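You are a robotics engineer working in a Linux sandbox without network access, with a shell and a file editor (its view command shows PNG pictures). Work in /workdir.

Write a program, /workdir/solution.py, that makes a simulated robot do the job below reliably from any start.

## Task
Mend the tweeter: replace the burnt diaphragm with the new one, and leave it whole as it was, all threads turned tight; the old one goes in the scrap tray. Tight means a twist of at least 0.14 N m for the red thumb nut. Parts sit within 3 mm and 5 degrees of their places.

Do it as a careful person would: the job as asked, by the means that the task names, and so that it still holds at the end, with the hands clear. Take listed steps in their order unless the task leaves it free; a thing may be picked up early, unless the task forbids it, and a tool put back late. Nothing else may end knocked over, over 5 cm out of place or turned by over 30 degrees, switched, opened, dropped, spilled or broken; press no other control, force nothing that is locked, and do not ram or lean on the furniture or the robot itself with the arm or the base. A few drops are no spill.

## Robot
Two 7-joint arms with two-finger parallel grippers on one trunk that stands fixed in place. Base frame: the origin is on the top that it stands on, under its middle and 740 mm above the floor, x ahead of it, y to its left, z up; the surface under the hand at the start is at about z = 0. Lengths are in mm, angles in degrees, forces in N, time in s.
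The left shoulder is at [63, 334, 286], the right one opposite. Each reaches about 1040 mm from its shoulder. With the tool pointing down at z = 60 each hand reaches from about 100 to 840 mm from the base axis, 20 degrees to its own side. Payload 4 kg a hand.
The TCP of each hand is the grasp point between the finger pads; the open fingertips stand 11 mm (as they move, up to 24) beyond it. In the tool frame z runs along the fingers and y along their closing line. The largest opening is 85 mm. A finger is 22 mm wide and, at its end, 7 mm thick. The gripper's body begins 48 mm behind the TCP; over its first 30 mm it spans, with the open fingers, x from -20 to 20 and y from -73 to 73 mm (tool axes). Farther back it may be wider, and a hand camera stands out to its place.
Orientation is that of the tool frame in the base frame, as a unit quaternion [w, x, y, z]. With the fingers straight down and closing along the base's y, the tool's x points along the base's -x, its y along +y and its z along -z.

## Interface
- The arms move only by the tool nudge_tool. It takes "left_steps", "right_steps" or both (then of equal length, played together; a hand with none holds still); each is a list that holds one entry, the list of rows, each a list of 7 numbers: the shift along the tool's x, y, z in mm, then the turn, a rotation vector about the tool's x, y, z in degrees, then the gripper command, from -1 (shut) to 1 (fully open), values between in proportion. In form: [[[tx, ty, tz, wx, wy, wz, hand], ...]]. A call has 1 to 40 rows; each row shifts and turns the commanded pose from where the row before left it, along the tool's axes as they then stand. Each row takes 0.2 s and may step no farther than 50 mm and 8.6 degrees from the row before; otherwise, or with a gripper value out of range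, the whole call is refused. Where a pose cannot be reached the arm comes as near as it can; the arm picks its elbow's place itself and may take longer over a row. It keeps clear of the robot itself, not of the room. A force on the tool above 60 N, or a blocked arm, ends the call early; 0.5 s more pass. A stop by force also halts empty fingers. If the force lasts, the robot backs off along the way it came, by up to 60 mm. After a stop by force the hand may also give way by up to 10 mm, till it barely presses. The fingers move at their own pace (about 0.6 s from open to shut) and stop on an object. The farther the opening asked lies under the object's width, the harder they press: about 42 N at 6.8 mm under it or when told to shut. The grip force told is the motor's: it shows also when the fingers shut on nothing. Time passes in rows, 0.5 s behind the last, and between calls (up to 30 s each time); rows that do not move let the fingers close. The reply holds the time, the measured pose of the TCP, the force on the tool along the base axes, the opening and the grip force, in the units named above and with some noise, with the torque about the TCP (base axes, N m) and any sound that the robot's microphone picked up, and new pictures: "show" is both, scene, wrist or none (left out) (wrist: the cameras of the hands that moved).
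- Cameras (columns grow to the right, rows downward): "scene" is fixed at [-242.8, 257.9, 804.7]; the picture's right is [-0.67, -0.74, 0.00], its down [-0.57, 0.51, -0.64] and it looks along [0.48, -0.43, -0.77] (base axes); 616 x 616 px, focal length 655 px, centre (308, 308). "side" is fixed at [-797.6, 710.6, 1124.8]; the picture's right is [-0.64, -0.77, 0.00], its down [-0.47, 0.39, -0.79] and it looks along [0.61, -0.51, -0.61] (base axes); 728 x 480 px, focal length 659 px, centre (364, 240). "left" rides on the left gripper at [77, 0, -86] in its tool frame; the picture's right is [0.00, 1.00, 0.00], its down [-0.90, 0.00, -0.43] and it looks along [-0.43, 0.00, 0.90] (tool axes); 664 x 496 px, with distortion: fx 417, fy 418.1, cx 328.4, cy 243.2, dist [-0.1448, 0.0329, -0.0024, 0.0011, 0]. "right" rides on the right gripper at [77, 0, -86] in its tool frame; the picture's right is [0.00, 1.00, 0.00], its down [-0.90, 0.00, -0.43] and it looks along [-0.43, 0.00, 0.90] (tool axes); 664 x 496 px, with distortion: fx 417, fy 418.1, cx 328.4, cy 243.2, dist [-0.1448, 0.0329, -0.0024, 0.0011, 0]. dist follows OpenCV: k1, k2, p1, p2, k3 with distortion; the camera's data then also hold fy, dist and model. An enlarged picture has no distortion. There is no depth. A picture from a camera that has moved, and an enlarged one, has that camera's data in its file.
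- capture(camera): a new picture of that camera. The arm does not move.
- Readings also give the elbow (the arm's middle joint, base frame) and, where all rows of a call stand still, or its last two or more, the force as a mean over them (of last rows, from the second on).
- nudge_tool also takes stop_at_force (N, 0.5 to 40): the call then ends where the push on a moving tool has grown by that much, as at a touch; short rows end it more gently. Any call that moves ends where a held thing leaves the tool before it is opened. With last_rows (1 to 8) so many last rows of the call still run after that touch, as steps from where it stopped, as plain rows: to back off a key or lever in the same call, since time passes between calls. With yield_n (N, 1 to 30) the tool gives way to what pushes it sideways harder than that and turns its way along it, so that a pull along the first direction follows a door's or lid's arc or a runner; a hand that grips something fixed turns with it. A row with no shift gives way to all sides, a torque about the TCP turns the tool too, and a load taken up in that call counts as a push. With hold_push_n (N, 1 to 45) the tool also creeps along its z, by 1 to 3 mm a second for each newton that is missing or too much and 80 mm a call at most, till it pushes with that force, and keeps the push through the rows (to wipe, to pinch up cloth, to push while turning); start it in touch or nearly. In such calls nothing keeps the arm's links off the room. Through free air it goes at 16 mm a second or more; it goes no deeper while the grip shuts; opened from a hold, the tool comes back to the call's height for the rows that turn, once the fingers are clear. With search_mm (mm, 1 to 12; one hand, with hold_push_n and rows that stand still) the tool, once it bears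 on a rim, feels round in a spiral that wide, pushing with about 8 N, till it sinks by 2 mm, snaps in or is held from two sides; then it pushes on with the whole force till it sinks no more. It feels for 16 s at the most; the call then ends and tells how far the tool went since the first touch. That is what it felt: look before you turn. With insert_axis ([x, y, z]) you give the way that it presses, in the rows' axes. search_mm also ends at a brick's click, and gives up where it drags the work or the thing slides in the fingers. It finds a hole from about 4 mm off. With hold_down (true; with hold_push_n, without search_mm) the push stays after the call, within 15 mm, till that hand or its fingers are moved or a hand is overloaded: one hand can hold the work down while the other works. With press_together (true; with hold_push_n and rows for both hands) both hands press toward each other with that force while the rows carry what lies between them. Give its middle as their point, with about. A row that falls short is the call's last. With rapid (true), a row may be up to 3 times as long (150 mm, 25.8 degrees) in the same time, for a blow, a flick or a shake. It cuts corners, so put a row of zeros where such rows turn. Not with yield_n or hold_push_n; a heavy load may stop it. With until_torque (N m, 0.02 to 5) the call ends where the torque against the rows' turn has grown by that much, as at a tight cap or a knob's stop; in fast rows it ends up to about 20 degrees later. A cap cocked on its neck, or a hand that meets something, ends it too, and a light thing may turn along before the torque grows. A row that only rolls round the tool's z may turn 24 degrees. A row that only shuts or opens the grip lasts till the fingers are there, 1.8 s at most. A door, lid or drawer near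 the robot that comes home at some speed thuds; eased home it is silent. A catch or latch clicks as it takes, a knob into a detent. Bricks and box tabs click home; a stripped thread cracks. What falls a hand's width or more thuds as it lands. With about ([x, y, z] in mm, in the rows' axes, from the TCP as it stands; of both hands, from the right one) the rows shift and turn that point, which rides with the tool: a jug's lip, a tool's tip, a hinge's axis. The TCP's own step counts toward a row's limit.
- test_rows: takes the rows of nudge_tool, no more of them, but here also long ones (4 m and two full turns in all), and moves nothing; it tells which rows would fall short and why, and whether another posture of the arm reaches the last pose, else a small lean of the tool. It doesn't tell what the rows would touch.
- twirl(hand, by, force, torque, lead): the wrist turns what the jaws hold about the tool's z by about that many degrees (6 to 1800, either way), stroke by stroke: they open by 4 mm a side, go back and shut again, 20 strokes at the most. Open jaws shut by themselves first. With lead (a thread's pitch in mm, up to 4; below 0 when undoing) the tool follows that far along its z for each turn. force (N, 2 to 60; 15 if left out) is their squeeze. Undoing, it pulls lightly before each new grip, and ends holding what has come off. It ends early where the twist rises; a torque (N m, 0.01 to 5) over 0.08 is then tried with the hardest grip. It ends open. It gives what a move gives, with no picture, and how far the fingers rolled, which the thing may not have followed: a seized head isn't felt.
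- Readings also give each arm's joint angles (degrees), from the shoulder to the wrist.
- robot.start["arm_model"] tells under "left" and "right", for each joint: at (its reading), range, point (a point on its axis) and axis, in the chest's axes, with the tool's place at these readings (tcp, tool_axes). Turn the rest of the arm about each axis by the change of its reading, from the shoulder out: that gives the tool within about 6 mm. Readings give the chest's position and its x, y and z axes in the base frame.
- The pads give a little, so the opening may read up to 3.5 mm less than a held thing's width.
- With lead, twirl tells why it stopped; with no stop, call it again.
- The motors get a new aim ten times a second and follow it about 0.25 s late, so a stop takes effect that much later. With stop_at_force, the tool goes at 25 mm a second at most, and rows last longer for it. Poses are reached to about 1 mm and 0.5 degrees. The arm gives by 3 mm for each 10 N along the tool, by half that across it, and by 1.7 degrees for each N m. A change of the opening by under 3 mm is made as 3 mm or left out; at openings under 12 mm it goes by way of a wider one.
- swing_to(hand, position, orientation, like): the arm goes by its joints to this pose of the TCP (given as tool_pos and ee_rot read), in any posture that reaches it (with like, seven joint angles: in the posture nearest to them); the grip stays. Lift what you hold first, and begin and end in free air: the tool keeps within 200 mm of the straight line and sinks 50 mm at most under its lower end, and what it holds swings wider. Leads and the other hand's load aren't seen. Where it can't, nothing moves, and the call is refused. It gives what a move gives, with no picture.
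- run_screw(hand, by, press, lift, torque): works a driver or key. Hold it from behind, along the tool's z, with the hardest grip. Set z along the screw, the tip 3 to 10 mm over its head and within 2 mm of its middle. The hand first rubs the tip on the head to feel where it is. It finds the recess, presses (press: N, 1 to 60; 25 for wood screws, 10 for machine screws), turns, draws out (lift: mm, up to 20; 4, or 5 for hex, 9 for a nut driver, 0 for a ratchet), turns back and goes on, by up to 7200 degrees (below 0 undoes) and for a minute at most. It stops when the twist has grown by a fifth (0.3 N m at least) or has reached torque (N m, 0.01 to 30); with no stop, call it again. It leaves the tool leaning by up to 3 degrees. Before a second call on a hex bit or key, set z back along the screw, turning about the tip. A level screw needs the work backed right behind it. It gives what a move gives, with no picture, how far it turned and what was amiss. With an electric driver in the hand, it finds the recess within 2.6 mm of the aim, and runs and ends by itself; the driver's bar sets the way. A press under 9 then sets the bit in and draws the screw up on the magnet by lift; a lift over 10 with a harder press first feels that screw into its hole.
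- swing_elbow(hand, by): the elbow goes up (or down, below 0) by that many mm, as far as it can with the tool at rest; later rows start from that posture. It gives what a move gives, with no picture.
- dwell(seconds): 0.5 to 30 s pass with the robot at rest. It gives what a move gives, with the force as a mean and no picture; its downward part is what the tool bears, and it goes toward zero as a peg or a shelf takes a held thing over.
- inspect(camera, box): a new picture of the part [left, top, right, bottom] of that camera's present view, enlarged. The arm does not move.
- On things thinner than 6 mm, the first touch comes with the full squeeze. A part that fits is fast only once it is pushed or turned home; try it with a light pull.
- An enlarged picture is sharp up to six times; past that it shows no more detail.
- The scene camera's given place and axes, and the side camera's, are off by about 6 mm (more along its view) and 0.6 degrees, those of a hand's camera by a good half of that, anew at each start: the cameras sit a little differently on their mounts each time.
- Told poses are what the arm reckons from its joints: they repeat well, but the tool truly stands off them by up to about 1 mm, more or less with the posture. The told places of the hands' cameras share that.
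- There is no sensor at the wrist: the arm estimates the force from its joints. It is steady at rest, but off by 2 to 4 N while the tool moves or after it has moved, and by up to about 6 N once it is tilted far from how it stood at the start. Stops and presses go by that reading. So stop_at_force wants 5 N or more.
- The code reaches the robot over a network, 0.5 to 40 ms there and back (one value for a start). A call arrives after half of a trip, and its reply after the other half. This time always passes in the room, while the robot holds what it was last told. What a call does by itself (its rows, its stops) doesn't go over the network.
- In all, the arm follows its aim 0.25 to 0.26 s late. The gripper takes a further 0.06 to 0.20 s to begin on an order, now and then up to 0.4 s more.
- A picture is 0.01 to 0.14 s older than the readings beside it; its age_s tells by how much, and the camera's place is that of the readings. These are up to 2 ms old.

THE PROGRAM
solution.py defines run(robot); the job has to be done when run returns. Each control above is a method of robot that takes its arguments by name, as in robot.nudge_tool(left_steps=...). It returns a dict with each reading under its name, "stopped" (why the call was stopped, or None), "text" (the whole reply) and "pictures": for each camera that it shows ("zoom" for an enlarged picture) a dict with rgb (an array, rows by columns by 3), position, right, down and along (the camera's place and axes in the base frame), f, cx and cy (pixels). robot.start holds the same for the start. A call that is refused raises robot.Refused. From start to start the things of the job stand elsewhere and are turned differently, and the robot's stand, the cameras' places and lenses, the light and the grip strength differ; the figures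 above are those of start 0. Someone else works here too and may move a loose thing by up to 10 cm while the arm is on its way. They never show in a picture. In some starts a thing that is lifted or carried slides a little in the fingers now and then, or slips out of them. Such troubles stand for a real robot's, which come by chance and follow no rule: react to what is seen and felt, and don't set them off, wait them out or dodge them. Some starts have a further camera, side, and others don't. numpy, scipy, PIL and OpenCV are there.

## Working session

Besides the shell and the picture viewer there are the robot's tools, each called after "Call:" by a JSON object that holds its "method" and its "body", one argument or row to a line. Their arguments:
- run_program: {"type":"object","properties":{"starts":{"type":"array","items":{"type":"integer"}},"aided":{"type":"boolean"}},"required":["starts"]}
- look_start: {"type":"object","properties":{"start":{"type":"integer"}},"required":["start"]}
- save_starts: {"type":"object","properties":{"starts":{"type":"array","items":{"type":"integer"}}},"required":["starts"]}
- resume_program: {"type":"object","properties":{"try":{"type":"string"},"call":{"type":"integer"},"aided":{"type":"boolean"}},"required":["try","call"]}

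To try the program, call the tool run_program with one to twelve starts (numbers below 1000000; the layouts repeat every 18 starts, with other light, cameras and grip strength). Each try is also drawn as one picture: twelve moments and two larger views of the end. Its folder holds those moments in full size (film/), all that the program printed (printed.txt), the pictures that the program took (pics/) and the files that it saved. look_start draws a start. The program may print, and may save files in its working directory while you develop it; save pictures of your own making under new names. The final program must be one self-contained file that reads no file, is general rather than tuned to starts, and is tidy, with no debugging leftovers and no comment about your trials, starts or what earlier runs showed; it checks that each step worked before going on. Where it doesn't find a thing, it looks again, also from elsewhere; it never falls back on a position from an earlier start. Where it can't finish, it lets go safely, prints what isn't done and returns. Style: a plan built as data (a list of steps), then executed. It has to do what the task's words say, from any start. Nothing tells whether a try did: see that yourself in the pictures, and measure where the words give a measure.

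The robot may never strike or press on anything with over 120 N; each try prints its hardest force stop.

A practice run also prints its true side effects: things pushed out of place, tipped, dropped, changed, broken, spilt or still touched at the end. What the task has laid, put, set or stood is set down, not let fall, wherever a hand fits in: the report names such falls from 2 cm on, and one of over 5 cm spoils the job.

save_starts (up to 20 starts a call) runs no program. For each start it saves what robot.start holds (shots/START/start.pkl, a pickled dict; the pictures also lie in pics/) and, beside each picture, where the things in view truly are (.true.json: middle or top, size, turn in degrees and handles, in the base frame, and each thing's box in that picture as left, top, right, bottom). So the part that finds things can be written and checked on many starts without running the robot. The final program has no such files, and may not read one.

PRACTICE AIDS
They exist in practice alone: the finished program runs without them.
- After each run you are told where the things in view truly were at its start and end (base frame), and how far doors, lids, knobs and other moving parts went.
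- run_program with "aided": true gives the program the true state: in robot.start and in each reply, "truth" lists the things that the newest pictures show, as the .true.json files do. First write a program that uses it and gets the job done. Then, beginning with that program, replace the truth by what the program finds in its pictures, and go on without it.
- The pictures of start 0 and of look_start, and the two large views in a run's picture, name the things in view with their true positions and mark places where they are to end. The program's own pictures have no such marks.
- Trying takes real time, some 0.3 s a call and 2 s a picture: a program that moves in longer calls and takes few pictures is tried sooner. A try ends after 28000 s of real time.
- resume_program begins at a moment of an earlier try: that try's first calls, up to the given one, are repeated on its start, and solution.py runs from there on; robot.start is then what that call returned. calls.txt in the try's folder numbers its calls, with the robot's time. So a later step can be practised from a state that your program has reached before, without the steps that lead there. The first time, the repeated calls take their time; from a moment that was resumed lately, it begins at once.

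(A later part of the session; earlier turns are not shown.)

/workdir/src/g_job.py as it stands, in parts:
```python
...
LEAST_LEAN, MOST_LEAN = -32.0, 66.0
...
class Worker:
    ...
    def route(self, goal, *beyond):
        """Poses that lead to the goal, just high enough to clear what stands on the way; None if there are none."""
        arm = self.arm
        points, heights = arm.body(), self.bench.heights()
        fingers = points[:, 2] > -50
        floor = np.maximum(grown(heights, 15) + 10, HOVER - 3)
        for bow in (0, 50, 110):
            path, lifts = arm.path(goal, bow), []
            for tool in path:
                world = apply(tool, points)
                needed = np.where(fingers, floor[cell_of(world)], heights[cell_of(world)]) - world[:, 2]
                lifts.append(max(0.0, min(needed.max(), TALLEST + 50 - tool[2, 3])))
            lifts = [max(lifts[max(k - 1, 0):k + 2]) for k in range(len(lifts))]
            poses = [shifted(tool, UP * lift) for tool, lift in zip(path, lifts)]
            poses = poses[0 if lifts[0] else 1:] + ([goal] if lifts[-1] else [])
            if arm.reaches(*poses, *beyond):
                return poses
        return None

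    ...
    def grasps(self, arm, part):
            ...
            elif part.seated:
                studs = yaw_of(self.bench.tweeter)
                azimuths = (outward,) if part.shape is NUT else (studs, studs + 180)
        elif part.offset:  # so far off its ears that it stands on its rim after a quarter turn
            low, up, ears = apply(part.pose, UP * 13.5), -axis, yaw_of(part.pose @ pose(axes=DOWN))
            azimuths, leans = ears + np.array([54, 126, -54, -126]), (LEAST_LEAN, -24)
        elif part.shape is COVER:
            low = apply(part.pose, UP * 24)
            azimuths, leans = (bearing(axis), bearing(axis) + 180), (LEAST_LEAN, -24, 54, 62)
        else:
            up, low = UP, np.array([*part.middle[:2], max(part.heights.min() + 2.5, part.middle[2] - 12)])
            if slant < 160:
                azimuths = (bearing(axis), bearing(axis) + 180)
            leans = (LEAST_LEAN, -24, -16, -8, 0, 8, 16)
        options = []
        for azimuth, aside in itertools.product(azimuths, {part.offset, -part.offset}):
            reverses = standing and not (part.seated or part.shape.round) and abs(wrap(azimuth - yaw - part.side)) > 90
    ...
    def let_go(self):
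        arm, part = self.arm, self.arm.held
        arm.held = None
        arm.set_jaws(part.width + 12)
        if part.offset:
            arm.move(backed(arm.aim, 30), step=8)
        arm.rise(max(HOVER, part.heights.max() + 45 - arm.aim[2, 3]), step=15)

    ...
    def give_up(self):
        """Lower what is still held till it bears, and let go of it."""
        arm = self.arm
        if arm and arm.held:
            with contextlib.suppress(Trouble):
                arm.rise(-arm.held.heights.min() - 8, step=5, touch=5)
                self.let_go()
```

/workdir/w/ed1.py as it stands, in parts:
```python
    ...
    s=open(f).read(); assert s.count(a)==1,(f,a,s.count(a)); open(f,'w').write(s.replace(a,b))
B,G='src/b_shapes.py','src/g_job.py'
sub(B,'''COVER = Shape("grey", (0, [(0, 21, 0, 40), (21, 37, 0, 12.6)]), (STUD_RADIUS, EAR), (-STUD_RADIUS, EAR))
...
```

Call:
{"method": "run_program", "body": {
  "starts": [139,141,142,147,149,157,160,167],
  "aided": true
}}

```text
start 139: the program ran to its end; ended at 614 s after 268 calls; force stops 0; side effects: none; picture: runs/031_start139/film.png
truly, at the start (base frame, mm): tweeter magnet middle [479.0, -47.0, 43.0], turned 31.0 degrees; new diaphragm middle [716.0, -148.0, 18.0], turned 58.0 degrees; tweeter cover middle [479.0, -47.0, 75.0], turned 31.0 degrees; red thumb nut middle [521.0, -22.0, 85.0], turned 31.0 degrees; red thumb nut middle [437.0, -72.0, 85.0], turned 31.0 degrees; scrap tray top [188.0, -107.0, 4.0], turned 3.0 degrees; tweeter leaflet middle [411.0, 202.0, 133.0], turned 16.0 degrees; spares board middle [670.0, -95.0, 4.0], turned 0.0 degrees; scrap tray middle [188.0, -107.0, 15.0], turned 3.0 degrees
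truly, at the end (base frame, mm): tweeter magnet middle [480.0, -47.0, 43.0], turned 30.0 degrees; new diaphragm middle [716.0, -148.0, 18.0], turned 58.0 degrees; tweeter cover middle [480.0, -47.0, 75.0], turned 30.0 degrees; red thumb nut middle [383.0, -98.0, 7.0], turned 112.0 degrees; red thumb nut middle [582.0, 1.0, 7.0], turned 110.0 degrees; scrap tray top [188.0, -107.0, 4.0], turned 3.0 degrees; spares board middle [670.0, -95.0, 4.0], turned 0.0 degrees; cable reeler supply drum middle [220.0, 630.0, 290.0], turned to 0.0 degrees (shut 0.0, open 360.0); tweeter leaflet middle [411.0, 202.0, 133.0], turned 16.0 degrees; scrap tray middle [188.0, -107.0, 15.0], turned 3.0 degrees; cable reeler crank middle [656.0, 630.0, 302.0], turned to 0.0 degrees (shut 0.0, open 360.0)
truly, parts that move: cable reeler supply drum turns from 0 (shut) to 360 (open) degrees: 0 at the start, 0 to 0 on the way, 0 at the end; cable reeler crank turns from 0 (shut) to 360 (open) degrees: 0 at the start, 0 to 0 on the way, 0 at the end
310 FLIPPED cover
316     missed cover [374.0, -233.0, 68.0] tilt 115 to -20 
352     found cover [366.0, -288.0, 40.0] tilt 90 to -15 
408     found cover [519.0, -225.0, 18.0] tilt 0 to -13 
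456 RIGHTED
481 FLIPPED cover
487     found cover [420.0, -226.0, 40.0] tilt 90 to -15 
544     found cover [520.0, -224.0, 18.0] tilt 0 to -13 
614 The tweeter is mended.
sim 614 wall 1303 cpu 164 calls 268

start 141: the program ran to its end; ended at 742 s after 335 calls; force stops 0; side effects: none; picture: runs/031_start141/film.png
truly, at the start (base frame, mm): tweeter magnet middle [418.0, -41.0, 43.0], turned 37.0 degrees; new diaphragm middle [614.0, -20.0, 15.0], turned -167.0 degrees; tweeter cover middle [418.0, -41.0, 75.0], turned 37.0 degrees; red thumb nut middle [458.0, -11.0, 85.0], turned 37.0 degrees; red thumb nut middle [379.0, -70.0, 85.0], turned 37.0 degrees; scrap tray top [187.0, -113.0, 4.0], turned -25.0 degrees; tweeter leaflet middle [404.0, 166.0, 133.0], turned 0.0 degrees; spares board middle [698.0, -67.0, 4.0], turned 11.0 degrees; scrap tray middle [187.0, -113.0, 15.0], turned -25.0 degrees
truly, at the end (base frame, mm): tweeter magnet middle [419.0, -41.0, 43.0], turned 37.0 degrees; new diaphragm middle [614.0, -20.0, 15.0], turned -167.0 degrees; tweeter cover middle [419.0, -40.0, 75.0], turned -143.0 degrees; red thumb nut middle [312.0, -64.0, 7.0], turned 122.0 degrees; red thumb nut middle [330.0, -117.0, 7.0], turned 113.0 degrees; scrap tray top [187.0, -113.0, 4.0], turned -25.0 degrees; tweeter leaflet middle [404.0, 166.0, 133.0], turned 0.0 degrees; cable reeler supply drum middle [220.0, 630.0, 290.0], turned to 0.0 degrees (shut 0.0, open 360.0); scrap tray middle [187.0, -113.0, 15.0], turned -25.0 degrees; spares board middle [698.0, -67.0, 4.0], turned 11.0 degrees; cable reeler crank middle [656.0, 630.0, 302.0], turned to 0.0 degrees (shut 0.0, open 360.0)
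truly, parts that move: cable reeler supply drum turns from 0 (shut) to 360 (open) degrees: 0 at the start, 0 to 0 on the way, 0 at the end; cable reeler crank turns from 0 (shut) to 360 (open) degrees: 0 at the start, 0 to 0 on the way, 0 at the end
304 FLIPPED cover
310     missed cover [474.0, -215.0, 68.0] tilt 118 to 40 
344     found cover [511.0, -243.0, 40.0] tilt 90 to 59 
398     found cover [475.0, -207.0, 18.0] tilt 0 to -17 
445 RIGHTED
467 FLIPPED cover
474     missed cover [475.0, -204.0, 70.0] tilt 114 to 40 
507     found cover [535.0, -209.0, 20.0] tilt 180 to 80 
547     wall gap 11.6
558 SLANTED
564     found cover [535.0, -211.0, 23.0] tilt 149 to 20 
596     wall gap 11.6
619     found cover [555.0, -180.0, 40.0] tilt 90 to 22 
676     found cover [557.0, -180.0, 18.0] tilt 0 to -17 
742 The tweeter is mended.
sim 742 wall 1452 cpu 249 calls 335

start 142: the program ran to its end; ended at 406 s after 199 calls; force stops 0; side effects: none; picture: runs/031_start142/film.png
truly, at the start (base frame, mm): tweeter magnet middle [205.0, -33.0, 43.0], turned -123.0 degrees; new diaphragm middle [320.0, -255.0, 18.0], turned 53.0 degrees; tweeter cover middle [205.0, -33.0, 75.0], turned -123.0 degrees; red thumb nut middle [178.0, -75.0, 85.0], turned -123.0 degrees; red thumb nut middle [231.0, 8.0, 85.0], turned -123.0 degrees; scrap tray top [265.0, 170.0, 4.0], turned -92.0 degrees; tweeter leaflet middle [533.0, -101.0, 133.0], turned -73.0 degrees; spares board middle [253.0, -284.0, 4.0], turned -102.0 degrees; scrap tray middle [265.0, 170.0, 15.0], turned -92.0 degrees; teal t-shirt middle [381.0, -582.0, 48.0], its own corners (two of the hem, then the upper outer ends) [[373.0, -488.0, 7.0], [400.0, -592.0, 6.0], [252.0, -501.0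, 16.0], [440.0, -513.0, 5.0]], the middle of its top edge [349.0, -692.0, 9.0], 12% lying open
truly, at the end (base frame, mm): tweeter magnet middle [204.0, -33.0, 43.0], turned -123.0 degrees; new diaphragm middle [320.0, -255.0, 18.0], turned 53.0 degrees; clamp ring middle [204.0, -33.0, 67.0], turned -123.0 degrees; tweeter cover middle [338.0, -146.0, 19.0], turned -151.0 degrees; red thumb nut middle [166.0, -142.0, 7.0], turned -45.0 degrees; red thumb nut middle [221.0, -134.0, 7.0], turned -53.0 degrees; burnt diaphragm middle [204.0, -33.0, 59.0], turned -123.0 degrees; scrap tray top [265.0, 170.0, 4.0], turned -92.0 degrees; tweeter leaflet middle [533.0, -101.0, 133.0], turned -73.0 degrees; spares board middle [253.0, -284.0, 4.0], turned -102.0 degrees; scrap tray middle [265.0, 170.0, 15.0], turned -92.0 degrees; blue shorts middle [103.0, -593.0, 90.0], its own corners (two of the hem, then the upper outer ends) [[123.0, -549.0, 67.0], [-26.0, -567.0, 25.0], [-7.0, -662.0, 33.0], [136.0, -669.0, 24.0]], the middle of its top edge [35.0, -605.0, 40.0], 18% lying open; beige shorts middle [101.0, -583.0, 30.0], its own corners (two of the hem, then the upper outer ends) [[109.0, -538.0, 5.0], [-22.0, -548.0, 5.0], [-20.0, -652.0, 9.0], [129.0, -677.0, 6.0]], the middle of its top edge [23.0, -604.0, 5.0], 18% lying open; teal t-shirt middle [381.0, -582.0, 48.0], its own corners (two of the hem, then the upper outer ends) [[373.0, -488.0, 7.0], [400.0, -592.0, 6.0], [252.0, -501.0, 16.0], [440.0, -513.0, 5.0]], the middle of its top edge [349.0, -692.0, 9.0], 12% lying open
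291   the left arm finds no way there
311     found cover [338.0, -144.0, 18.0] tilt 0 to 60 
352   the jaws did not close on the cover
362     found cover [346.0, -99.0, 18.0] tilt 0 to 56 
396   the left arm finds no way there
406 Not done: flip; slant; right; flip; slant; put the cover back.
sim 406 wall 880 cpu 74 calls 199

start 147: the program ran to its end; ended at 382 s after 170 calls; force stops 0; side effects: none; picture: runs/031_start147/film.png
truly, at the start (base frame, mm): tweeter magnet middle [409.0, -186.0, 43.0], turned 9.0 degrees; new diaphragm middle [568.0, -106.0, 18.0], turned -143.0 degrees; tweeter cover middle [409.0, -186.0, 75.0], turned 9.0 degrees; red thumb nut middle [458.0, -179.0, 85.0], turned 9.0 degrees; red thumb nut middle [361.0, -194.0, 85.0], turned 9.0 degrees; scrap tray top [146.0, -101.0, 4.0], turned 10.0 degrees; spares board middle [623.0, -132.0, 4.0], turned 5.0 degrees; tweeter leaflet middle [338.0, 136.0, 133.0], turned 1.0 degrees; teal t-shirt middle [882.0, 30.0, 48.0], its own corners (two of the hem, then the upper outer ends) [[788.0, 22.0, 7.0], [892.0, 50.0, 6.0], [801.0, -99.0, 16.0], [813.0, 90.0, 5.0]], the middle of its top edge [992.0, -2.0, 9.0], 12% lying open
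truly, at the end (base frame, mm): tweeter magnet middle [410.0, -187.0, 43.0], turned 9.0 degrees; new diaphragm middle [568.0, -106.0, 18.0], turned -143.0 degrees; clamp ring middle [410.0, -186.0, 67.0], turned 8.0 degrees; tweeter cover middle [519.0, -288.0, 19.0], turned -84.0 degrees; red thumb nut middle [303.0, -170.0, 7.0], turned 100.0 degrees; red thumb nut middle [448.0, -89.0, 7.0], turned 120.0 degrees; scrap tray top [146.0, -101.0, 4.0], turned 10.0 degrees; spares board middle [623.0, -132.0, 4.0], turned 5.0 degrees; cable reeler supply drum middle [170.0, 630.0, 290.0], turned to 0.0 degrees (shut 0.0, open 360.0); beige shorts middle [884.0, -250.0, 30.0], its own corners (two of the hem, then the upper outer ends) [[838.0, -241.0, 5.0], [848.0, -373.0, 5.0], [952.0, -370.0, 9.0], [977.0, -221.0, 6.0]], the middle of its top edge [904.0, -327.0, 5.0], 18% lying open; blue shorts middle [893.0, -247.0, 90.0], its own corners (two of the hem, then the upper outer ends) [[849.0, -227.0, 67.0], [867.0, -376.0, 25.0], [962.0, -357.0, 33.0], [969.0, -214.0, 24.0]], the middle of its top edge [905.0, -315.0, 40.0], 18% lying open; scrap tray middle [146.0, -101.0, 15.0], turned 10.0 degrees; tweeter leaflet middle [338.0, 136.0, 133.0], turned 1.0 degrees
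truly, parts that move: cable reeler supply drum turns from 0 (shut) to 360 (open) degrees: 0 at the start, 0 to 0 on the way, 0 at the end
286   the fingers met something on their way to the cover
297     found cover [520.0, -287.0, 18.0] tilt 0 to -5 
333   the fingers met something on their way to the cover
344     found cover [520.0, -287.0, 18.0] tilt 0 to -5 
380   the fingers met something on their way to the cover
382 Not done: flip; slant; right; flip; slant; put the cover back.
sim 382 wall 836 cpu 79 calls 170

start 149: the program ran to its end; ended at 549 s after 640 calls; force stops 0; side effects: none; picture: runs/031_start149/film.png
truly, at the start (base frame, mm): tweeter magnet middle [457.0, -64.0, 43.0], turned -73.0 degrees; new diaphragm middle [660.0, -24.0, 15.0], turned 118.0 degrees; tweeter cover middle [457.0, -64.0, 75.0], turned -73.0 degrees; red thumb nut middle [472.0, -111.0, 85.0], turned -73.0 degrees; red thumb nut middle [442.0, -17.0, 85.0], turned -73.0 degrees; scrap tray top [167.0, -122.0, 4.0], turned -29.0 degrees; tweeter leaflet middle [367.0, 190.0, 133.0], turned -7.0 degrees; spares board middle [654.0, -109.0, 4.0], turned 9.0 degrees
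truly, at the end (base frame, mm): tweeter magnet middle [457.0, -64.0, 43.0], turned -72.0 degrees; new diaphragm middle [660.0, -24.0, 15.0], turned 118.0 degrees; clamp ring middle [457.0, -64.0, 67.0], turned -72.0 degrees; tweeter cover middle [612.0, -299.0, 40.0], turned -91.0 degrees; red thumb nut middle [350.0, -69.0, 7.0], turned 22.0 degrees; red thumb nut middle [376.0, -132.0, 7.0], turned 1.0 degrees; burnt diaphragm middle [457.0, -64.0, 59.0], turned -72.0 degrees; scrap tray top [167.0, -122.0, 4.0], turned -29.0 degrees; spares board middle [654.0, -109.0, 4.0], turned 9.0 degrees; cable reeler supply drum middle [220.0, 630.0, 290.0], turned to 0.0 degrees (shut 0.0, open 360.0); blue shorts middle [943.0, -247.0, 90.0], its own corners (two of the hem, then the upper outer ends) [[899.0, -227.0, 67.0], [917.0, -376.0, 25.0], [1012.0, -357.0, 33.0], [1019.0, -214.0, 24.0]], the middle of its top edge [955.0, -315.0, 40.0], 18% lying open; beige shorts middle [934.0, -250.0, 30.0], its own corners (two of the hem, then the upper outer ends) [[888.0, -241.0, 5.0], [898.0, -373.0, 5.0], [1002.0, -370.0, 9.0], [1027.0, -221.0, 6.0]], the middle of its top edge [954.0, -327.0, 5.0], 18% lying open; cable reeler crank middle [656.0, 630.0, 302.0], turned to 0.0 degrees (shut 0.0, open 360.0); teal t-shirt middle [932.0, 30.0, 48.0], its own corners (two of the hem, then the upper outer ends) [[838.0, 22.0, 7.0], [942.0, 50.0, 6.0], [851.0, -99.0, 16.0], [863.0, 90.0, 5.0]], the middle of its top edge [1042.0, -2.0, 9.0], 12% lying open
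truly, parts that move: cable reeler supply drum turns from 0 (shut) to 360 (open) degrees: 0 at the start, 0 to 0 on the way, 0 at the end; cable reeler crank turns from 0 (shut) to 360 (open) degrees: 0 at the start, 0 to 0 on the way, 0 at the end
309 FLIPPED cover
315     missed cover [421.0, -260.0, 70.0] tilt 115 to 0 
350     found cover [465.0, -319.0, 20.0] tilt 180 to 79 
390     wall gap 11.6
400 SLANTED
407     found cover [465.0, -320.0, 24.0] tilt 149 to -1 
438     wall gap 11.6
460     found cover [618.0, -289.0, 40.0] tilt 90 to -2 
494   the right arm finds no way there
498   the right arm finds no way there
502   the right arm finds no way there
506   the right arm finds no way there
510   the right arm finds no way there
510   the cover is still in the hand
514   the right arm finds no way there
518   the right arm finds no way there
521   the right arm finds no way there
525   the right arm finds no way there
525   the cover is still in the hand
530   the right arm finds no way there
533   the right arm finds no way there
537   the right arm finds no way there
541   the right arm finds no way there
549 Not done: right; flip; slant; put the cover back.
sim 549 wall 1273 cpu 150 calls 640

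start 157: the program ran to its end; ended at 335 s after 619 calls; force stops 0; side effects: none; picture: runs/031_start157/film.png
truly, at the start (base frame, mm): tweeter magnet middle [479.0, -47.0, 43.0], turned 31.0 degrees; new diaphragm middle [716.0, -148.0, 18.0], turned 58.0 degrees; tweeter cover middle [479.0, -47.0, 75.0], turned 31.0 degrees; red thumb nut middle [521.0, -22.0, 85.0], turned 31.0 degrees; red thumb nut middle [437.0, -72.0, 85.0], turned 31.0 degrees; scrap tray top [188.0, -107.0, 4.0], turned 3.0 degrees; tweeter leaflet middle [411.0, 202.0, 133.0], turned 16.0 degrees; spares board middle [670.0, -95.0, 4.0], turned 0.0 degrees; scrap tray middle [188.0, -107.0, 15.0], turned 3.0 degrees
truly, at the end (base frame, mm): tweeter magnet middle [479.0, -47.0, 43.0], turned 30.0 degrees; new diaphragm middle [716.0, -148.0, 18.0], turned 58.0 degrees; clamp ring middle [479.0, -47.0, 67.0], turned 30.0 degrees; tweeter cover middle [422.0, -262.0, 40.0], turned -112.0 degrees; red thumb nut middle [385.0, -97.0, 7.0], turned 102.0 degrees; red thumb nut middle [565.0, 29.0, 7.0], turned 101.0 degrees; burnt diaphragm middle [479.0, -47.0, 59.0], turned 30.0 degrees; scrap tray top [188.0, -107.0, 4.0], turned 3.0 degrees; cable reeler supply drum middle [220.0, 630.0, 290.0], turned to 0.0 degrees (shut 0.0, open 360.0); spares board middle [670.0, -95.0, 4.0], turned 0.0 degrees; scrap tray middle [188.0, -107.0, 15.0], turned 3.0 degrees; cable reeler crank middle [656.0, 630.0, 302.0], turned to 0.0 degrees (shut 0.0, open 360.0); beige shorts middle [933.0, -250.0, 30.0], its own corners (two of the hem, then the upper outer ends) [[888.0, -241.0, 5.0], [898.0, -373.0, 5.0], [1002.0, -370.0, 9.0], [1027.0, -221.0, 6.0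]], the middle of its top edge [954.0, -328.0, 5.0], 18% lying open; blue shorts middle [943.0, -248.0, 90.0], its own corners (two of the hem, then the upper outer ends) [[899.0, -228.0, 67.0], [916.0, -376.0, 25.0], [1012.0, -358.0, 33.0], [1019.0, -215.0, 24.0]], the middle of its top edge [955.0, -315.0, 40.0], 18% lying open
truly, parts that move: cable reeler supply drum turns from 0 (shut) to 360 (open) degrees: 0 at the start, 0 to 0 on the way, 0 at the end; cable reeler crank turns from 0 (shut) to 360 (open) degrees: 0 at the start, 0 to 0 on the way, 0 at the end
300 FLIPPED cover
300   the cover is nowhere to be seen
330   the right arm did not get there: out of reach
332   the right arm did not get there: out of reach
333   the right arm did not get there: out of reach
335   the right arm did not get there: out of reach
335 Not done: slant; right; flip; slant; put the cover back.
sim 335 wall 895 cpu 41 calls 619

start 160: the program ran to its end; ended at 412 s after 215 calls; force stops 0; side effects: none; picture: runs/031_start160/film.png
truly, at the start (base frame, mm): tweeter magnet middle [205.0, -34.0, 43.0], turned -123.0 degrees; new diaphragm middle [320.0, -255.0, 18.0], turned 53.0 degrees; tweeter cover middle [205.0, -34.0, 75.0], turned -123.0 degrees; red thumb nut middle [178.0, -75.0, 85.0], turned -123.0 degrees; red thumb nut middle [231.0, 8.0, 85.0], turned -123.0 degrees; scrap tray top [265.0, 170.0, 4.0], turned -92.0 degrees; tweeter leaflet middle [533.0, -101.0, 133.0], turned -73.0 degrees; scrap tray middle [265.0, 170.0, 15.0], turned -92.0 degrees; spares board middle [252.0, -284.0, 4.0], turned -102.0 degrees
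truly, at the end (base frame, mm): tweeter magnet middle [204.0, -34.0, 43.0], turned -123.0 degrees; new diaphragm middle [320.0, -255.0, 18.0], turned 53.0 degrees; clamp ring middle [204.0, -34.0, 67.0], turned -123.0 degrees; tweeter cover middle [339.0, -144.0, 19.0], turned -149.0 degrees; red thumb nut middle [186.0, -134.0, 7.0], turned -58.0 degrees; burnt diaphragm middle [204.0, -34.0, 59.0], turned -123.0 degrees; scrap tray top [265.0, 170.0, 4.0], turned -92.0 degrees; tweeter leaflet middle [533.0, -101.0, 133.0], turned -73.0 degrees; spares board middle [252.0, -284.0, 4.0], turned -102.0 degrees; scrap tray middle [265.0, 170.0, 15.0], turned -92.0 degrees; blue shorts middle [103.0, -593.0, 90.0], its own corners (two of the hem, then the upper outer ends) [[123.0, -549.0, 67.0], [-26.0, -567.0, 25.0], [-7.0, -662.0, 33.0], [136.0, -669.0, 24.0]], the middle of its top edge [35.0, -605.0, 40.0], 18% lying open; beige shorts middle [100.0, -584.0, 30.0], its own corners (two of the hem, then the upper outer ends) [[109.0, -538.0, 5.0], [-23.0, -548.0, 5.0], [-20.0, -652.0, 9.0], [129.0, -677.0, 6.0]], the middle of its top edge [23.0, -604.0, 5.0], 18% lying open; teal t-shirt middle [380.0, -582.0, 48.0], its own corners (two of the hem, then the upper outer ends) [[372.0, -488.0, 7.0], [400.0, -592.0, 6.0], [251.0, -501.0, 16.0], [440.0, -513.0, 5.0]], the middle of its top edge [348.0, -692.0, 9.0], 12% lying open
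281   the left arm finds no way there
300     found cover [340.0, -144.0, 18.0] tilt 0 to 59 
342   the left arm finds no way there
361     found cover [339.0, -143.0, 18.0] tilt 0 to 59 
402   the left arm finds no way there
412 Not done: flip; slant; right; flip; slant; put the cover back.
sim 412 wall 951 cpu 85 calls 215

start 167: the program ran to its end; ended at 717 s after 308 calls; force stops 0; side effects: none; picture: runs/031_start167/film.png
truly, at the start (base frame, mm): tweeter magnet middle [457.0, -64.0, 43.0], turned -73.0 degrees; new diaphragm middle [660.0, -24.0, 15.0], turned 118.0 degrees; tweeter cover middle [457.0, -64.0, 75.0], turned -73.0 degrees; red thumb nut middle [472.0, -111.0, 85.0], turned -73.0 degrees; red thumb nut middle [442.0, -17.0, 85.0], turned -73.0 degrees; scrap tray top [167.0, -122.0, 4.0], turned -29.0 degrees; tweeter leaflet middle [367.0, 190.0, 133.0], turned -7.0 degrees; spares board middle [654.0, -109.0, 4.0], turned 9.0 degrees
truly, at the end (base frame, mm): tweeter magnet middle [457.0, -64.0, 43.0], turned -73.0 degrees; new diaphragm middle [660.0, -24.0, 15.0], turned 118.0 degrees; tweeter cover middle [457.0, -64.0, 75.0], turned -73.0 degrees; red thumb nut middle [359.0, -96.0, 7.0], turned 20.0 degrees; red thumb nut middle [550.0, -115.0, 7.0], turned -26.0 degrees; scrap tray top [167.0, -122.0, 4.0], turned -29.0 degrees; cable reeler supply drum middle [220.0, 630.0, 290.0], turned to 0.0 degrees (shut 0.0, open 360.0); tweeter leaflet middle [367.0, 190.0, 133.0], turned -7.0 degrees; spares board middle [654.0, -109.0, 4.0], turned 9.0 degrees; scrap tray middle [167.0, -122.0, 15.0], turned -29.0 degrees
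truly, parts that move: cable reeler supply drum turns from 0 (shut) to 360 (open) degrees: 0 at the start, 0 to 0 on the way, 0 at the end
312 FLIPPED cover
318     found cover [389.0, -251.0, 41.0] tilt 90 to 30 
374     found cover [521.0, -269.0, 18.0] tilt 0 to -8 
426 RIGHTED
448 FLIPPED cover
454     missed cover [393.0, -232.0, 70.0] tilt 111 to -21 
484     found cover [405.0, -292.0, 19.0] tilt 180 to 151 
523     wall gap 11.2
534 SLANTED
540     found cover [406.0, -291.0, 24.0] tilt 149 to -30 
571     wall gap 11.5
594     found cover [512.0, -233.0, 40.0] tilt 90 to 38 
653     found cover [513.0, -230.0, 18.0] tilt 0 to -12 
717 The tweeter is mended.
sim 717 wall 1401 cpu 228 calls 308
```

```bash
cd /workdir; echo 149; awk '$1>438 && $1<500' runs/031_start149/log.txt | grep -v "spot_" | awk '!/test/ || n++<9' | cut -c1-210; grep "test " runs/031_start149/log.txt | grep -o "row [0-9]*: [^;]*" | sed 's/row [0-9]*: //' | sort | uniq -c; tail -8 runs/031_start149/log.txt | cut -c1-200; echo 157; awk '$1>294 && $1<333' runs/031_start157/log.txt | grep -v "spot_" | awk '!/test/ || n++<4' | cut -c1-330
```

```text
149
 438.3 #196     nudge r 1 [436.2, -287.5, 43.4] F [-0.3, -0.2, 1.4] g 11.6 28.4 q [13, 37, -11, 119, 45, 36, -31]  
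 438.3 #196 **     wall gap 11.6
 439.2 #197     nudge r 2 [436.1, -287.5, 53.1] F [-0.5, -0.1, -2.1] g 11.6 28.3 q [13, 36, -12, 118, 44, 38, -30]  
 439.2 #197  >set_aside held_lean 148 ()
 439.2 #197     spots cover margin 34 336 [[492.0, -224.0]]
 445.0 #199     nudge r 19 [583.2, -254.9, 89.0] F [-1.6, 0.8, -1.7] g 11.6 27.9 q [53, 66, 60, 141, 18, -70, -57]  
 445.0 #199   approach right [ 583.6 -255.    46.7] twist -4 lean 58
 446.9 #200     nudge r 7 [583.6, -255.5, 54.1] F [0.2, -0.8, -2.4] g 11.6 27.8 q [52, 74, 56, 140, 12, -75, -59]  
 448.7 #201     nudge r 9 [584.2, -255.1, 48.0] F [-1.4, 0.7, -1.0] g 11.6 28.0 q [51, 74, 55, 140, 11, -75, -59] TOUCH 
 448.7 #201   lower 1.29
 448.7 #201   let_go cover [600.01, -288.56, 41.46] yaw 130.1 tilt 89.9
 449.7 #202     nudge r 1 [584.1, -255.2, 48.0] F [-1.2, 0.4, -1.0] g 22.8 0.1 q [51, 74, 55, 140, 11, -75, -59]  
 451.0 #203     nudge r 4 [558.8, -256.9, 63.8] F [-1.8, 0.8, -1.2] g 22.8 0.1 q [47, 67, 47, 145, 8, -77, -47]  
 452.8 #204     nudge r 5 [558.3, -256.8, 126.7] F [-1.0, -0.8, -1.0] g 22.8 0.0 q [11, 41, -2, 145, -9, -64, 1]  
 452.8 #204  >reach_for cover
 452.8 #204  >find cover
 452.8 #204  >examine cover [600.01, -288.56, 41.46] yaw 130.1 tilt 89.9
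 456.4 #206     nudge r 10 [635.0, -285.9, 164.6] F [-1.9, -0.6, 0.3] g 85.2 0.1 q [9, 43, 9, 70, -6, 67, 4]  
 456.4 #206   approach right [ 635.3 -286.2  164.2] twist 0 lean 0
 456.4 #207     pic inspect {'camera': 'right', 'box': [111, 55, 535, 374]}
 460.5 #209     nudge r 16 [614.6, -270.5, 163.8] F [-1.6, -1.6, 0.1] g 85.2 0.0 q [-3, 42, -17, 74, 12, 65, 89]  
 460.5 #209   approach right [ 614.6 -270.8  164.2] twist 98 lean 0
 460.5 #210     pic inspect {'camera': 'right', 'box': [109, 54, 535, 373]}
 460.5 #210   lying COVER from [ 618.5 -287.2    8. ] [599.22, -289.74, 40.2] yaw -50.5 tilt 90.0 match 0.85
 460.5 #210       TRUE tweeter cover [617.0, -289.0, 40.0] -88.0 90 [-28.0, 108.0]
 460.5 #210 **     found cover [618.0, -289.0, 40.0] tilt 90 to -2 
 460.5 #210   arm_to_take right usual right [996, 111]
 487.4 #212     nudge r 21 [641.9, -287.8, 98.0] F [-1.5, -0.7, 2.0] g 42.4 0.1 q [4, 77, -2, 13, 1, 116, 0]  
 487.4 #212   approach right [ 644.2 -288.1   51.7] twist -2 lean 28
 487.4 #212  >measure cover [599.22, -289.74, 40.2] yaw 129.5 tilt 90.0
 487.4 #213     pic inspect {'camera': 'right', 'box': [69, 59, 583, 445]}
 487.4 #213   refine COVER [598.73, -289.61, 40.19] yaw 129.9 tilt 90.0 match 0.70
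 487.4 #213       TRUE tweeter cover [617.0, -289.0, 40.0] -88.0 90 [-28.0, 108.0]
 490.1 #214     nudge r 8 [642.8, -286.5, 59.9] F [-2.0, -1.0, 2.4] g 42.4 0.1 q [4, 79, -2, 17, 1, 112, 0]  
 491.2 #215     nudge r 3 [643.5, -287.4, 51.3] F [-1.5, -0.4, 1.7] g 42.4 0.0 q [4, 80, -1, 16, 1, 111, 0]  
 492.8 #216     nudge r 1 [643.7, -287.3, 51.6] F [-1.0, -0.1, 2.0] g 26.0 36.7 q [4, 80, -1, 16, 1, 111, 0]  
 493.8 #217     nudge r 2 [644.0, -287.2, 62.4] F [-2.0, 0.3, -3.6] g 26.0 36.9 q [4, 79, -1, 16, 1, 112, 0]  
 493.8 #217  >set_aside held_lean 63 ()
 493.8 #217     spots cover margin 34 336 [[492.0, -224.0]]
 493.8 #218     test right hand would fall short: row 1 (row 1: joint 6 at its end (1 is at the shoulder); short by 35.0 mm and 0.0 degrees; another posture of the arm reaches the l
 493.8 #219     test right hand would fall short: row 1 (row 1: joint 6 at its end (1 is at the shoulder); short by 35.0 mm and 0.0 degrees; another posture of the arm reaches the l
 493.8 #220     test right hand would fall short: row 1 (row 1: joint 6 at its end (1 is at the shoulder); short by 35.0 mm and 0.0 degrees; another posture of the arm reaches the l
 493.8 #221     test right hand would fall short: row 1 (row 1: joint 6 at its end (1 is at the shoulder); short by 35.0 mm and 0.0 degrees; another posture of the arm reaches the l
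 493.8 #222     test right hand would fall short: row 1 (row 1: joint 6 at its end (1 is at the shoulder); short by 35.0 mm and 0.0 degrees; another posture of the arm reaches the l
 493.8 #223     test right hand would fall short: row 1 (row 1: joint 6 at its end (1 is at the shoulder); short by 35.0 mm and 0.0 degrees; another posture of the arm reaches the l
 493.8 #224     test right hand would fall short: row 1 (row 1: joint 6 at its end (1 is at the shoulder); short by 36.0 mm and 0.0 degrees; another posture of the arm reaches the l
 493.8 #225     test right hand would fall short: row 1 (row 1: joint 6 at its end (1 is at the shoulder); short by 36.0 mm and 0.0 degrees; another posture of the arm reaches the l
 493.8 #226     test right hand would fall short: row 1 (row 1: joint 6 at its end (1 is at the shoulder); short by 35.0 mm and 0.0 degrees; another posture of the arm reaches the l
 493.8 #247 **   the right arm finds no way there
 498.2 #248     nudge r 4 [643.9, -288.1, 91.9] F [-2.0, -1.2, -0.9] g 26.0 37.1 q [4, 78, -1, 13, 1, 116, 1]  
 498.2 #248  >set_aside held_lean 63 (1,)
 498.2 #248     spots cover margin 34 336 [[492.0, -224.0]]
 498.2 #278 **   the right arm finds no way there
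    408 joint 6 at its end (1 is at the shoulder)
 541.2 #636     test right hand would fall short: row 1, 2, 3 (row 1: joint 6 at its end (1 is at the shoulder); short by 80.0 mm and 0.0 degrees; another posture of the arm reaches
 541.2 #637     test right hand would fall short: row 1, 2, 3, 4, 5, 6, 7, 8, 9, 10, 11 (row 1: joint 6 at its end (1 is at the shoulder); short by 80.0 mm and 0.0 degrees; another 
 541.2 #637 **   the right arm finds no way there
 546.5 #638     nudge r 14 [643.7, -287.6, 85.6] F [-2.4, -1.6, -1.4] g 26.0 36.5 q [4, 78, -1, 13, 1, 116, 1] TOUCH 
 546.5 #638   let_go cover [598.77, -290.97, 74.26] yaw 131.9 tilt 90.0
 547.5 #639     nudge r 1 [643.8, -287.6, 85.9] F [-2.2, 0.4, 1.4] g 38.0 0.1 q [4, 78, -1, 13, 1, 116, 1]  
 548.6 #640     nudge r 5 [640.5, -288.4, 122.9] F [-0.6, 0.4, 0.4] g 38.0 0.0 q [3, 75, -2, 14, 0, 118, 1]  ['right hand out of reach, approached as far as the arm can: row 3 (row 3: joint 6 at its e
 548.6 #640 ** Not done: right; flip; slant; put the cover back.
157
 297.3 #151     nudge r 28 [454.5, -264.9, 88.4] F [-2.6, -0.1, 1.0] g 25.5 23.6 q [-21, 74, -37, 60, 3, 105, -39]  
 297.3 #151   approach right [ 455.5 -265.    58.7] twist -37 lean 61
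 298.0 #152     nudge r 1 [454.9, -264.7, 63.5] F [-0.8, -1.9, -0.5] g 25.5 24.0 q [-20, 77, -36, 59, 4, 104, -38]  
 299.5 #153     nudge r 3 [503.4, -291.4, 63.4] F [-2.5, -1.2, 1.8] g 60.0 0.1 q [-17, 83, -35, 40, 5, 116, -35]  
 299.5 #154     test right hand would fall short: row 1 (row 1: joint 6 at its end (1 is at the shoulder); short by 51.0 mm and 0.0 degrees; another posture of the arm reaches the l
 299.5 #155     test right hand would fall short: row 1, 2, 3 (row 1: joint 6 at its end (1 is at the shoulder); short by 51.0 mm and 0.0 degrees; another posture of the arm reaches
 299.5 #156     test right hand would fall short: row 1, 2, 3, 4, 5, 6, 7, 8, 9, 10, 11, 12 (row 1: joint 6 at its end (1 is at the shoulder); short by 53.0 mm and 1.0 degrees; anot
 299.5 #156 ** FLIPPED cover
 299.5 #156 ** 7. slant
 299.5 #156  >find cover
 299.5 #156  >examine cover [414.2, -242.99, 77.05] yaw -157.7 tilt 119.1
 299.5 #157     test right hand would fall short: row 1 (row 1: joint 6 at its end (1 is at the shoulder); short by 51.0 mm and 0.0 degrees; another posture of the arm reaches the l
 299.5 #223     pic capture {'camera': 'scene'}
 299.5 #224     pic capture {'camera': 'side'}
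 299.5 #611 **   the cover is nowhere to be seen
 329.2 #612     nudge r 1 [503.2, -291.1, 63.5] F [-1.9, -1.8, 2.2] g 85.1 0.0 q [-17, 83, -35, 40, 5, 116, -35]  
 330.3 #613     nudge r 3 [504.1, -291.2, 95.4] F [-1.8, -0.7, 1.0] g 85.1 0.0 q [-17, 80, -35, 40, 3, 118, -37]  ['right hand out of reach, approached as far as the arm can: row 3 (row 3: joint 6 at its end (1 is at the shoulder); short by 14.0 mm and 1.0 degrees)']
 330.3 #613 **   the right arm did not get there: out of reach
 331.0 #614     nudge r 1 [504.0, -291.1, 94.7] F [-0.6, -0.3, 0.3] g 85.1 0.1 q [-17, 79, -35, 41, 3, 117, -36]  
 331.7 #615     nudge r 3 [504.8, -291.4, 106.1] F [-1.4, -2.6, 0.9] g 85.1 0.1 q [-18, 78, -36, 42, 3, 117, -37]  ['right hand out of reach, approached as far as the arm can: row 1 (row 1: joint 6 at its end (1 is at the shoulder); short by 4.0 mm and 1.0 degrees)']
 331.7 #615 **   the right arm did not get there: out of reach
 332.4 #616     nudge r 1 [505.0, -291.6, 106.5] F [-2.1, -2.7, 0.7] g 85.1 0.0 q [-18, 78, -36, 42, 3, 117, -37]  
```

```bash
cd /workdir; cat > w/ed5.py <<'E'
def sub(f,a,b):
    s=open(f).read(); assert s.count(a)==1,(f,a,s.count(a)); open(f,'w').write(s.replace(a,b))
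G='src/g_job.py'
sub(G,'''        for bow in (0, 50, 110):
''','''        for bow, straight_up in ((0, True), (50, True), (110, True), (0, False)):  # outstretched, it must rise aslant
''')
sub(G,'''poses[0 if lifts[0] else 1:]''','''poses[0 if lifts[0] and straight_up else 1:]''')
sub(G,'''(LEAST_LEAN, -24, 54, 62)''','''(LEAST_LEAN, -24, 54, 62, 70, 78)''')
sub(G,'''step=5, touch=5)
                self.let_go()''','''step=5, touch=9)
                self.let_go()''')
E
python3 w/ed5.py; w/build w/drop5.py; awk 'length > 120' src/[a-y]*.py; diff <(cat bak/v11/src/[a-y]*.py) <(cat src/[a-y]*.py)
```

```text
1885 solution.py
170a171
> CUP = [(0, 17.5, 30.5, 40), (17.5, 21, 0, 40)]
180c181
< COVER = Shape("grey", (0, [(0, 21, 0, 40), (21, 37, 0, 12.6)]), (STUD_RADIUS, EAR), (-STUD_RADIUS, EAR))
---
> COVER = Shape("grey or shaded grey", (0, CUP + [(21, 37, 0, 12.6)]), (STUD_RADIUS, EAR), (-STUD_RADIUS, EAR))
184a186
> KNOB_GRIP, WALL_GRIP = (26, 0), (10.5, 34.5)  # the cover's width across the jaws, and their offset from its axis
199a202
>     offset: float = 0.0  # from its axis to the middle of the jaws
310a314
>     "shaded grey": (0, 180, 0, 0.24, 0.12, 0.5),
445,446c449,451
<     blob, flat = blob_middle(shape, near, views, twins), np.array([*near[:2], 4 + shape.height / 2])
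<     guesses = [(flat, 0, 1, 12), (flat, 180, 1, 12), (np.array([*near[:2], body.radius]), 90, 30, 8)]
---
>     blob = blob_middle(shape, near, views, twins)
>     guesses = [(np.array([*point[:2], 4 + centre[2]]), slant, 1, 12) for point in (near, blob) for slant in (0, 180)]
>     guesses += [(np.array([*near[:2], body.radius]), 90, 30, 8), (np.array([*near[:2], 4 + centre[2]]), 149, 8, 8)]
632a638,641
> def backed(tool, by):
>     return tool @ pose(-UP * by)
> 
> 
785c794,795
<         return max(0.0, 262 - span, span - 708, 200 - np.linalg.norm(out[:2]))
---
>         inward = self.sign * bearing(out) if out[2] < 0 else 0  # over a low wrist the elbow may swing to the trunk
>         return max(0.0, 262 - span, span - 708, 200 - np.linalg.norm(out[:2]), inward - 45)
1060c1070
<         for bow in (0, 50, 110):
---
>         for bow, straight_up in ((0, True), (50, True), (110, True), (0, False)):  # outstretched, it must rise aslant
1068c1078
<             poses = poses[0 if lifts[0] else 1:] + ([goal] if lifts[-1] else [])
---
>             poses = poses[0 if lifts[0] and straight_up else 1:] + ([goal] if lifts[-1] else [])
1110c1120
<     def two_views(self, point, radius):
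---
>     def two_views(self, point, radius, distances=NEAR_VIEW):
1112c1122,1123
<         distances = NEAR_VIEW[2:] if self.bench.heights()[within(point, 50)].max() > 120 else NEAR_VIEW
---
>         if self.bench.heights()[within(point, 50)].max() > 120:
>             distances = NEAR_VIEW[2:]
1197c1208
<         views = self.two_views(point, part.shape.radius + 38)
---
>         views = self.two_views(point, part.shape.radius + 38, NEAR_VIEW[1:] if part.shape is COVER else NEAR_VIEW)
1206a1218,1219
>         if part.shape is COVER:
>             part.width, part.offset = WALL_GRIP if tilt(place) > 120 else KNOB_GRIP
1240,1245c1253,1255
<         azimuths, leans, up = outward + np.arange(-135, 136, 15), (0, 8, -8, 16, -16, 24, -24, 32), UP
<         low = apply(part.pose, UP * part.grip_height)
<         if slant > 60 and part.shape is COVER:
<             raise Trouble("the cover lies with its knob out of reach")
<         if slant < 45 or part.shape is COVER:
<             up = axis
---
>         azimuths, leans, up = outward + np.arange(-135, 136, 15), (0, 8, -8, 16, -16, 24, -24, 32), axis
>         low, standing = apply(part.pose, UP * part.grip_height), slant < (60 if part.shape is COVER else 45)
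>         if standing:
1250a1261,1266
>         elif part.offset:  # so far off its ears that it stands on its rim after a quarter turn
>             low, up, ears = apply(part.pose, UP * 13.5), -axis, yaw_of(part.pose @ pose(axes=DOWN))
>             azimuths, leans = ears + np.array([54, 126, -54, -126]), (LEAST_LEAN, -24)
>         elif part.shape is COVER:
>             low = apply(part.pose, UP * 24)
>             azimuths, leans = (bearing(axis), bearing(axis) + 180), (LEAST_LEAN, -24, 54, 62, 70, 78)
1252c1268
<             low = np.array([*part.middle[:2], max(part.heights.min() + 2.5, part.middle[2] - 12)])
---
>             up, low = UP, np.array([*part.middle[:2], max(part.heights.min() + 2.5, part.middle[2] - 12)])
1257,1258c1273,1274
<         for azimuth in azimuths:
<             reverses = not (part.seated or part.shape.round) and abs(wrap(azimuth - yaw - part.side)) > 90
---
>         for azimuth, aside in itertools.product(azimuths, {part.offset, -part.offset}):
>             reverses = standing and not (part.seated or part.shape.round) and abs(wrap(azimuth - yaw - part.side)) > 90
1262c1278
<                 tool = pose(pad - axes[:, 2] * (fingertip(part.width) - 11), axes)
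---
>                 tool = pose(pad + axes @ (0, aside, 11 - fingertip(part.width)), axes)
1266c1282
<                 options.append((tool, 1.5 * (abs(lean) if up is axis else beyond) + 45 * failures + 30 * reverses))
---
>                 options.append((tool, 1.5 * (abs(lean) if standing else beyond) + 45 * failures + 30 * reverses))
1292,1293c1308,1310
<         tool = min(options, key=lambda option: np.linalg.norm((option - tool)[:3, :3]))
<         if arm.move(shifted(tool, UP * 7), step=5, touch=8) or arm.steer(tool, step=3.5, touch=8):
---
>         tool = min(options, key=lambda option: np.linalg.norm((option - tool)[:3] * (1, 1, 1, 0.005)))
>         way_in = [backed(tool, 20), backed(tool, 7)] if part.offset else [shifted(tool, UP * 7)]
>         if arm.move(*way_in, step=5, touch=8) or arm.steer(tool, step=3.5, touch=8):
1316c1333,1334
<         middle = apply(grip, UP * part.shape.height / 2) * (1, 0, 1)
---
>         middle = apply(grip, UP * part.shape.height / 2)
>         middle[1] = math.copysign(part.offset, middle[1])
1401,1402c1419,1421
<         arm.rise(HOVER, step=15)
<         return part
---
>         if part.offset:
>             arm.move(backed(arm.aim, 30), step=8)
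>         arm.rise(max(HOVER, part.heights.max() + 45 - arm.aim[2, 3]), step=15)
1488c1507
<                 arm.rise(-arm.held.heights.min() - 8, step=5, touch=5)
---
>                 arm.rise(-arm.held.heights.min() - 8, step=5, touch=9)
```

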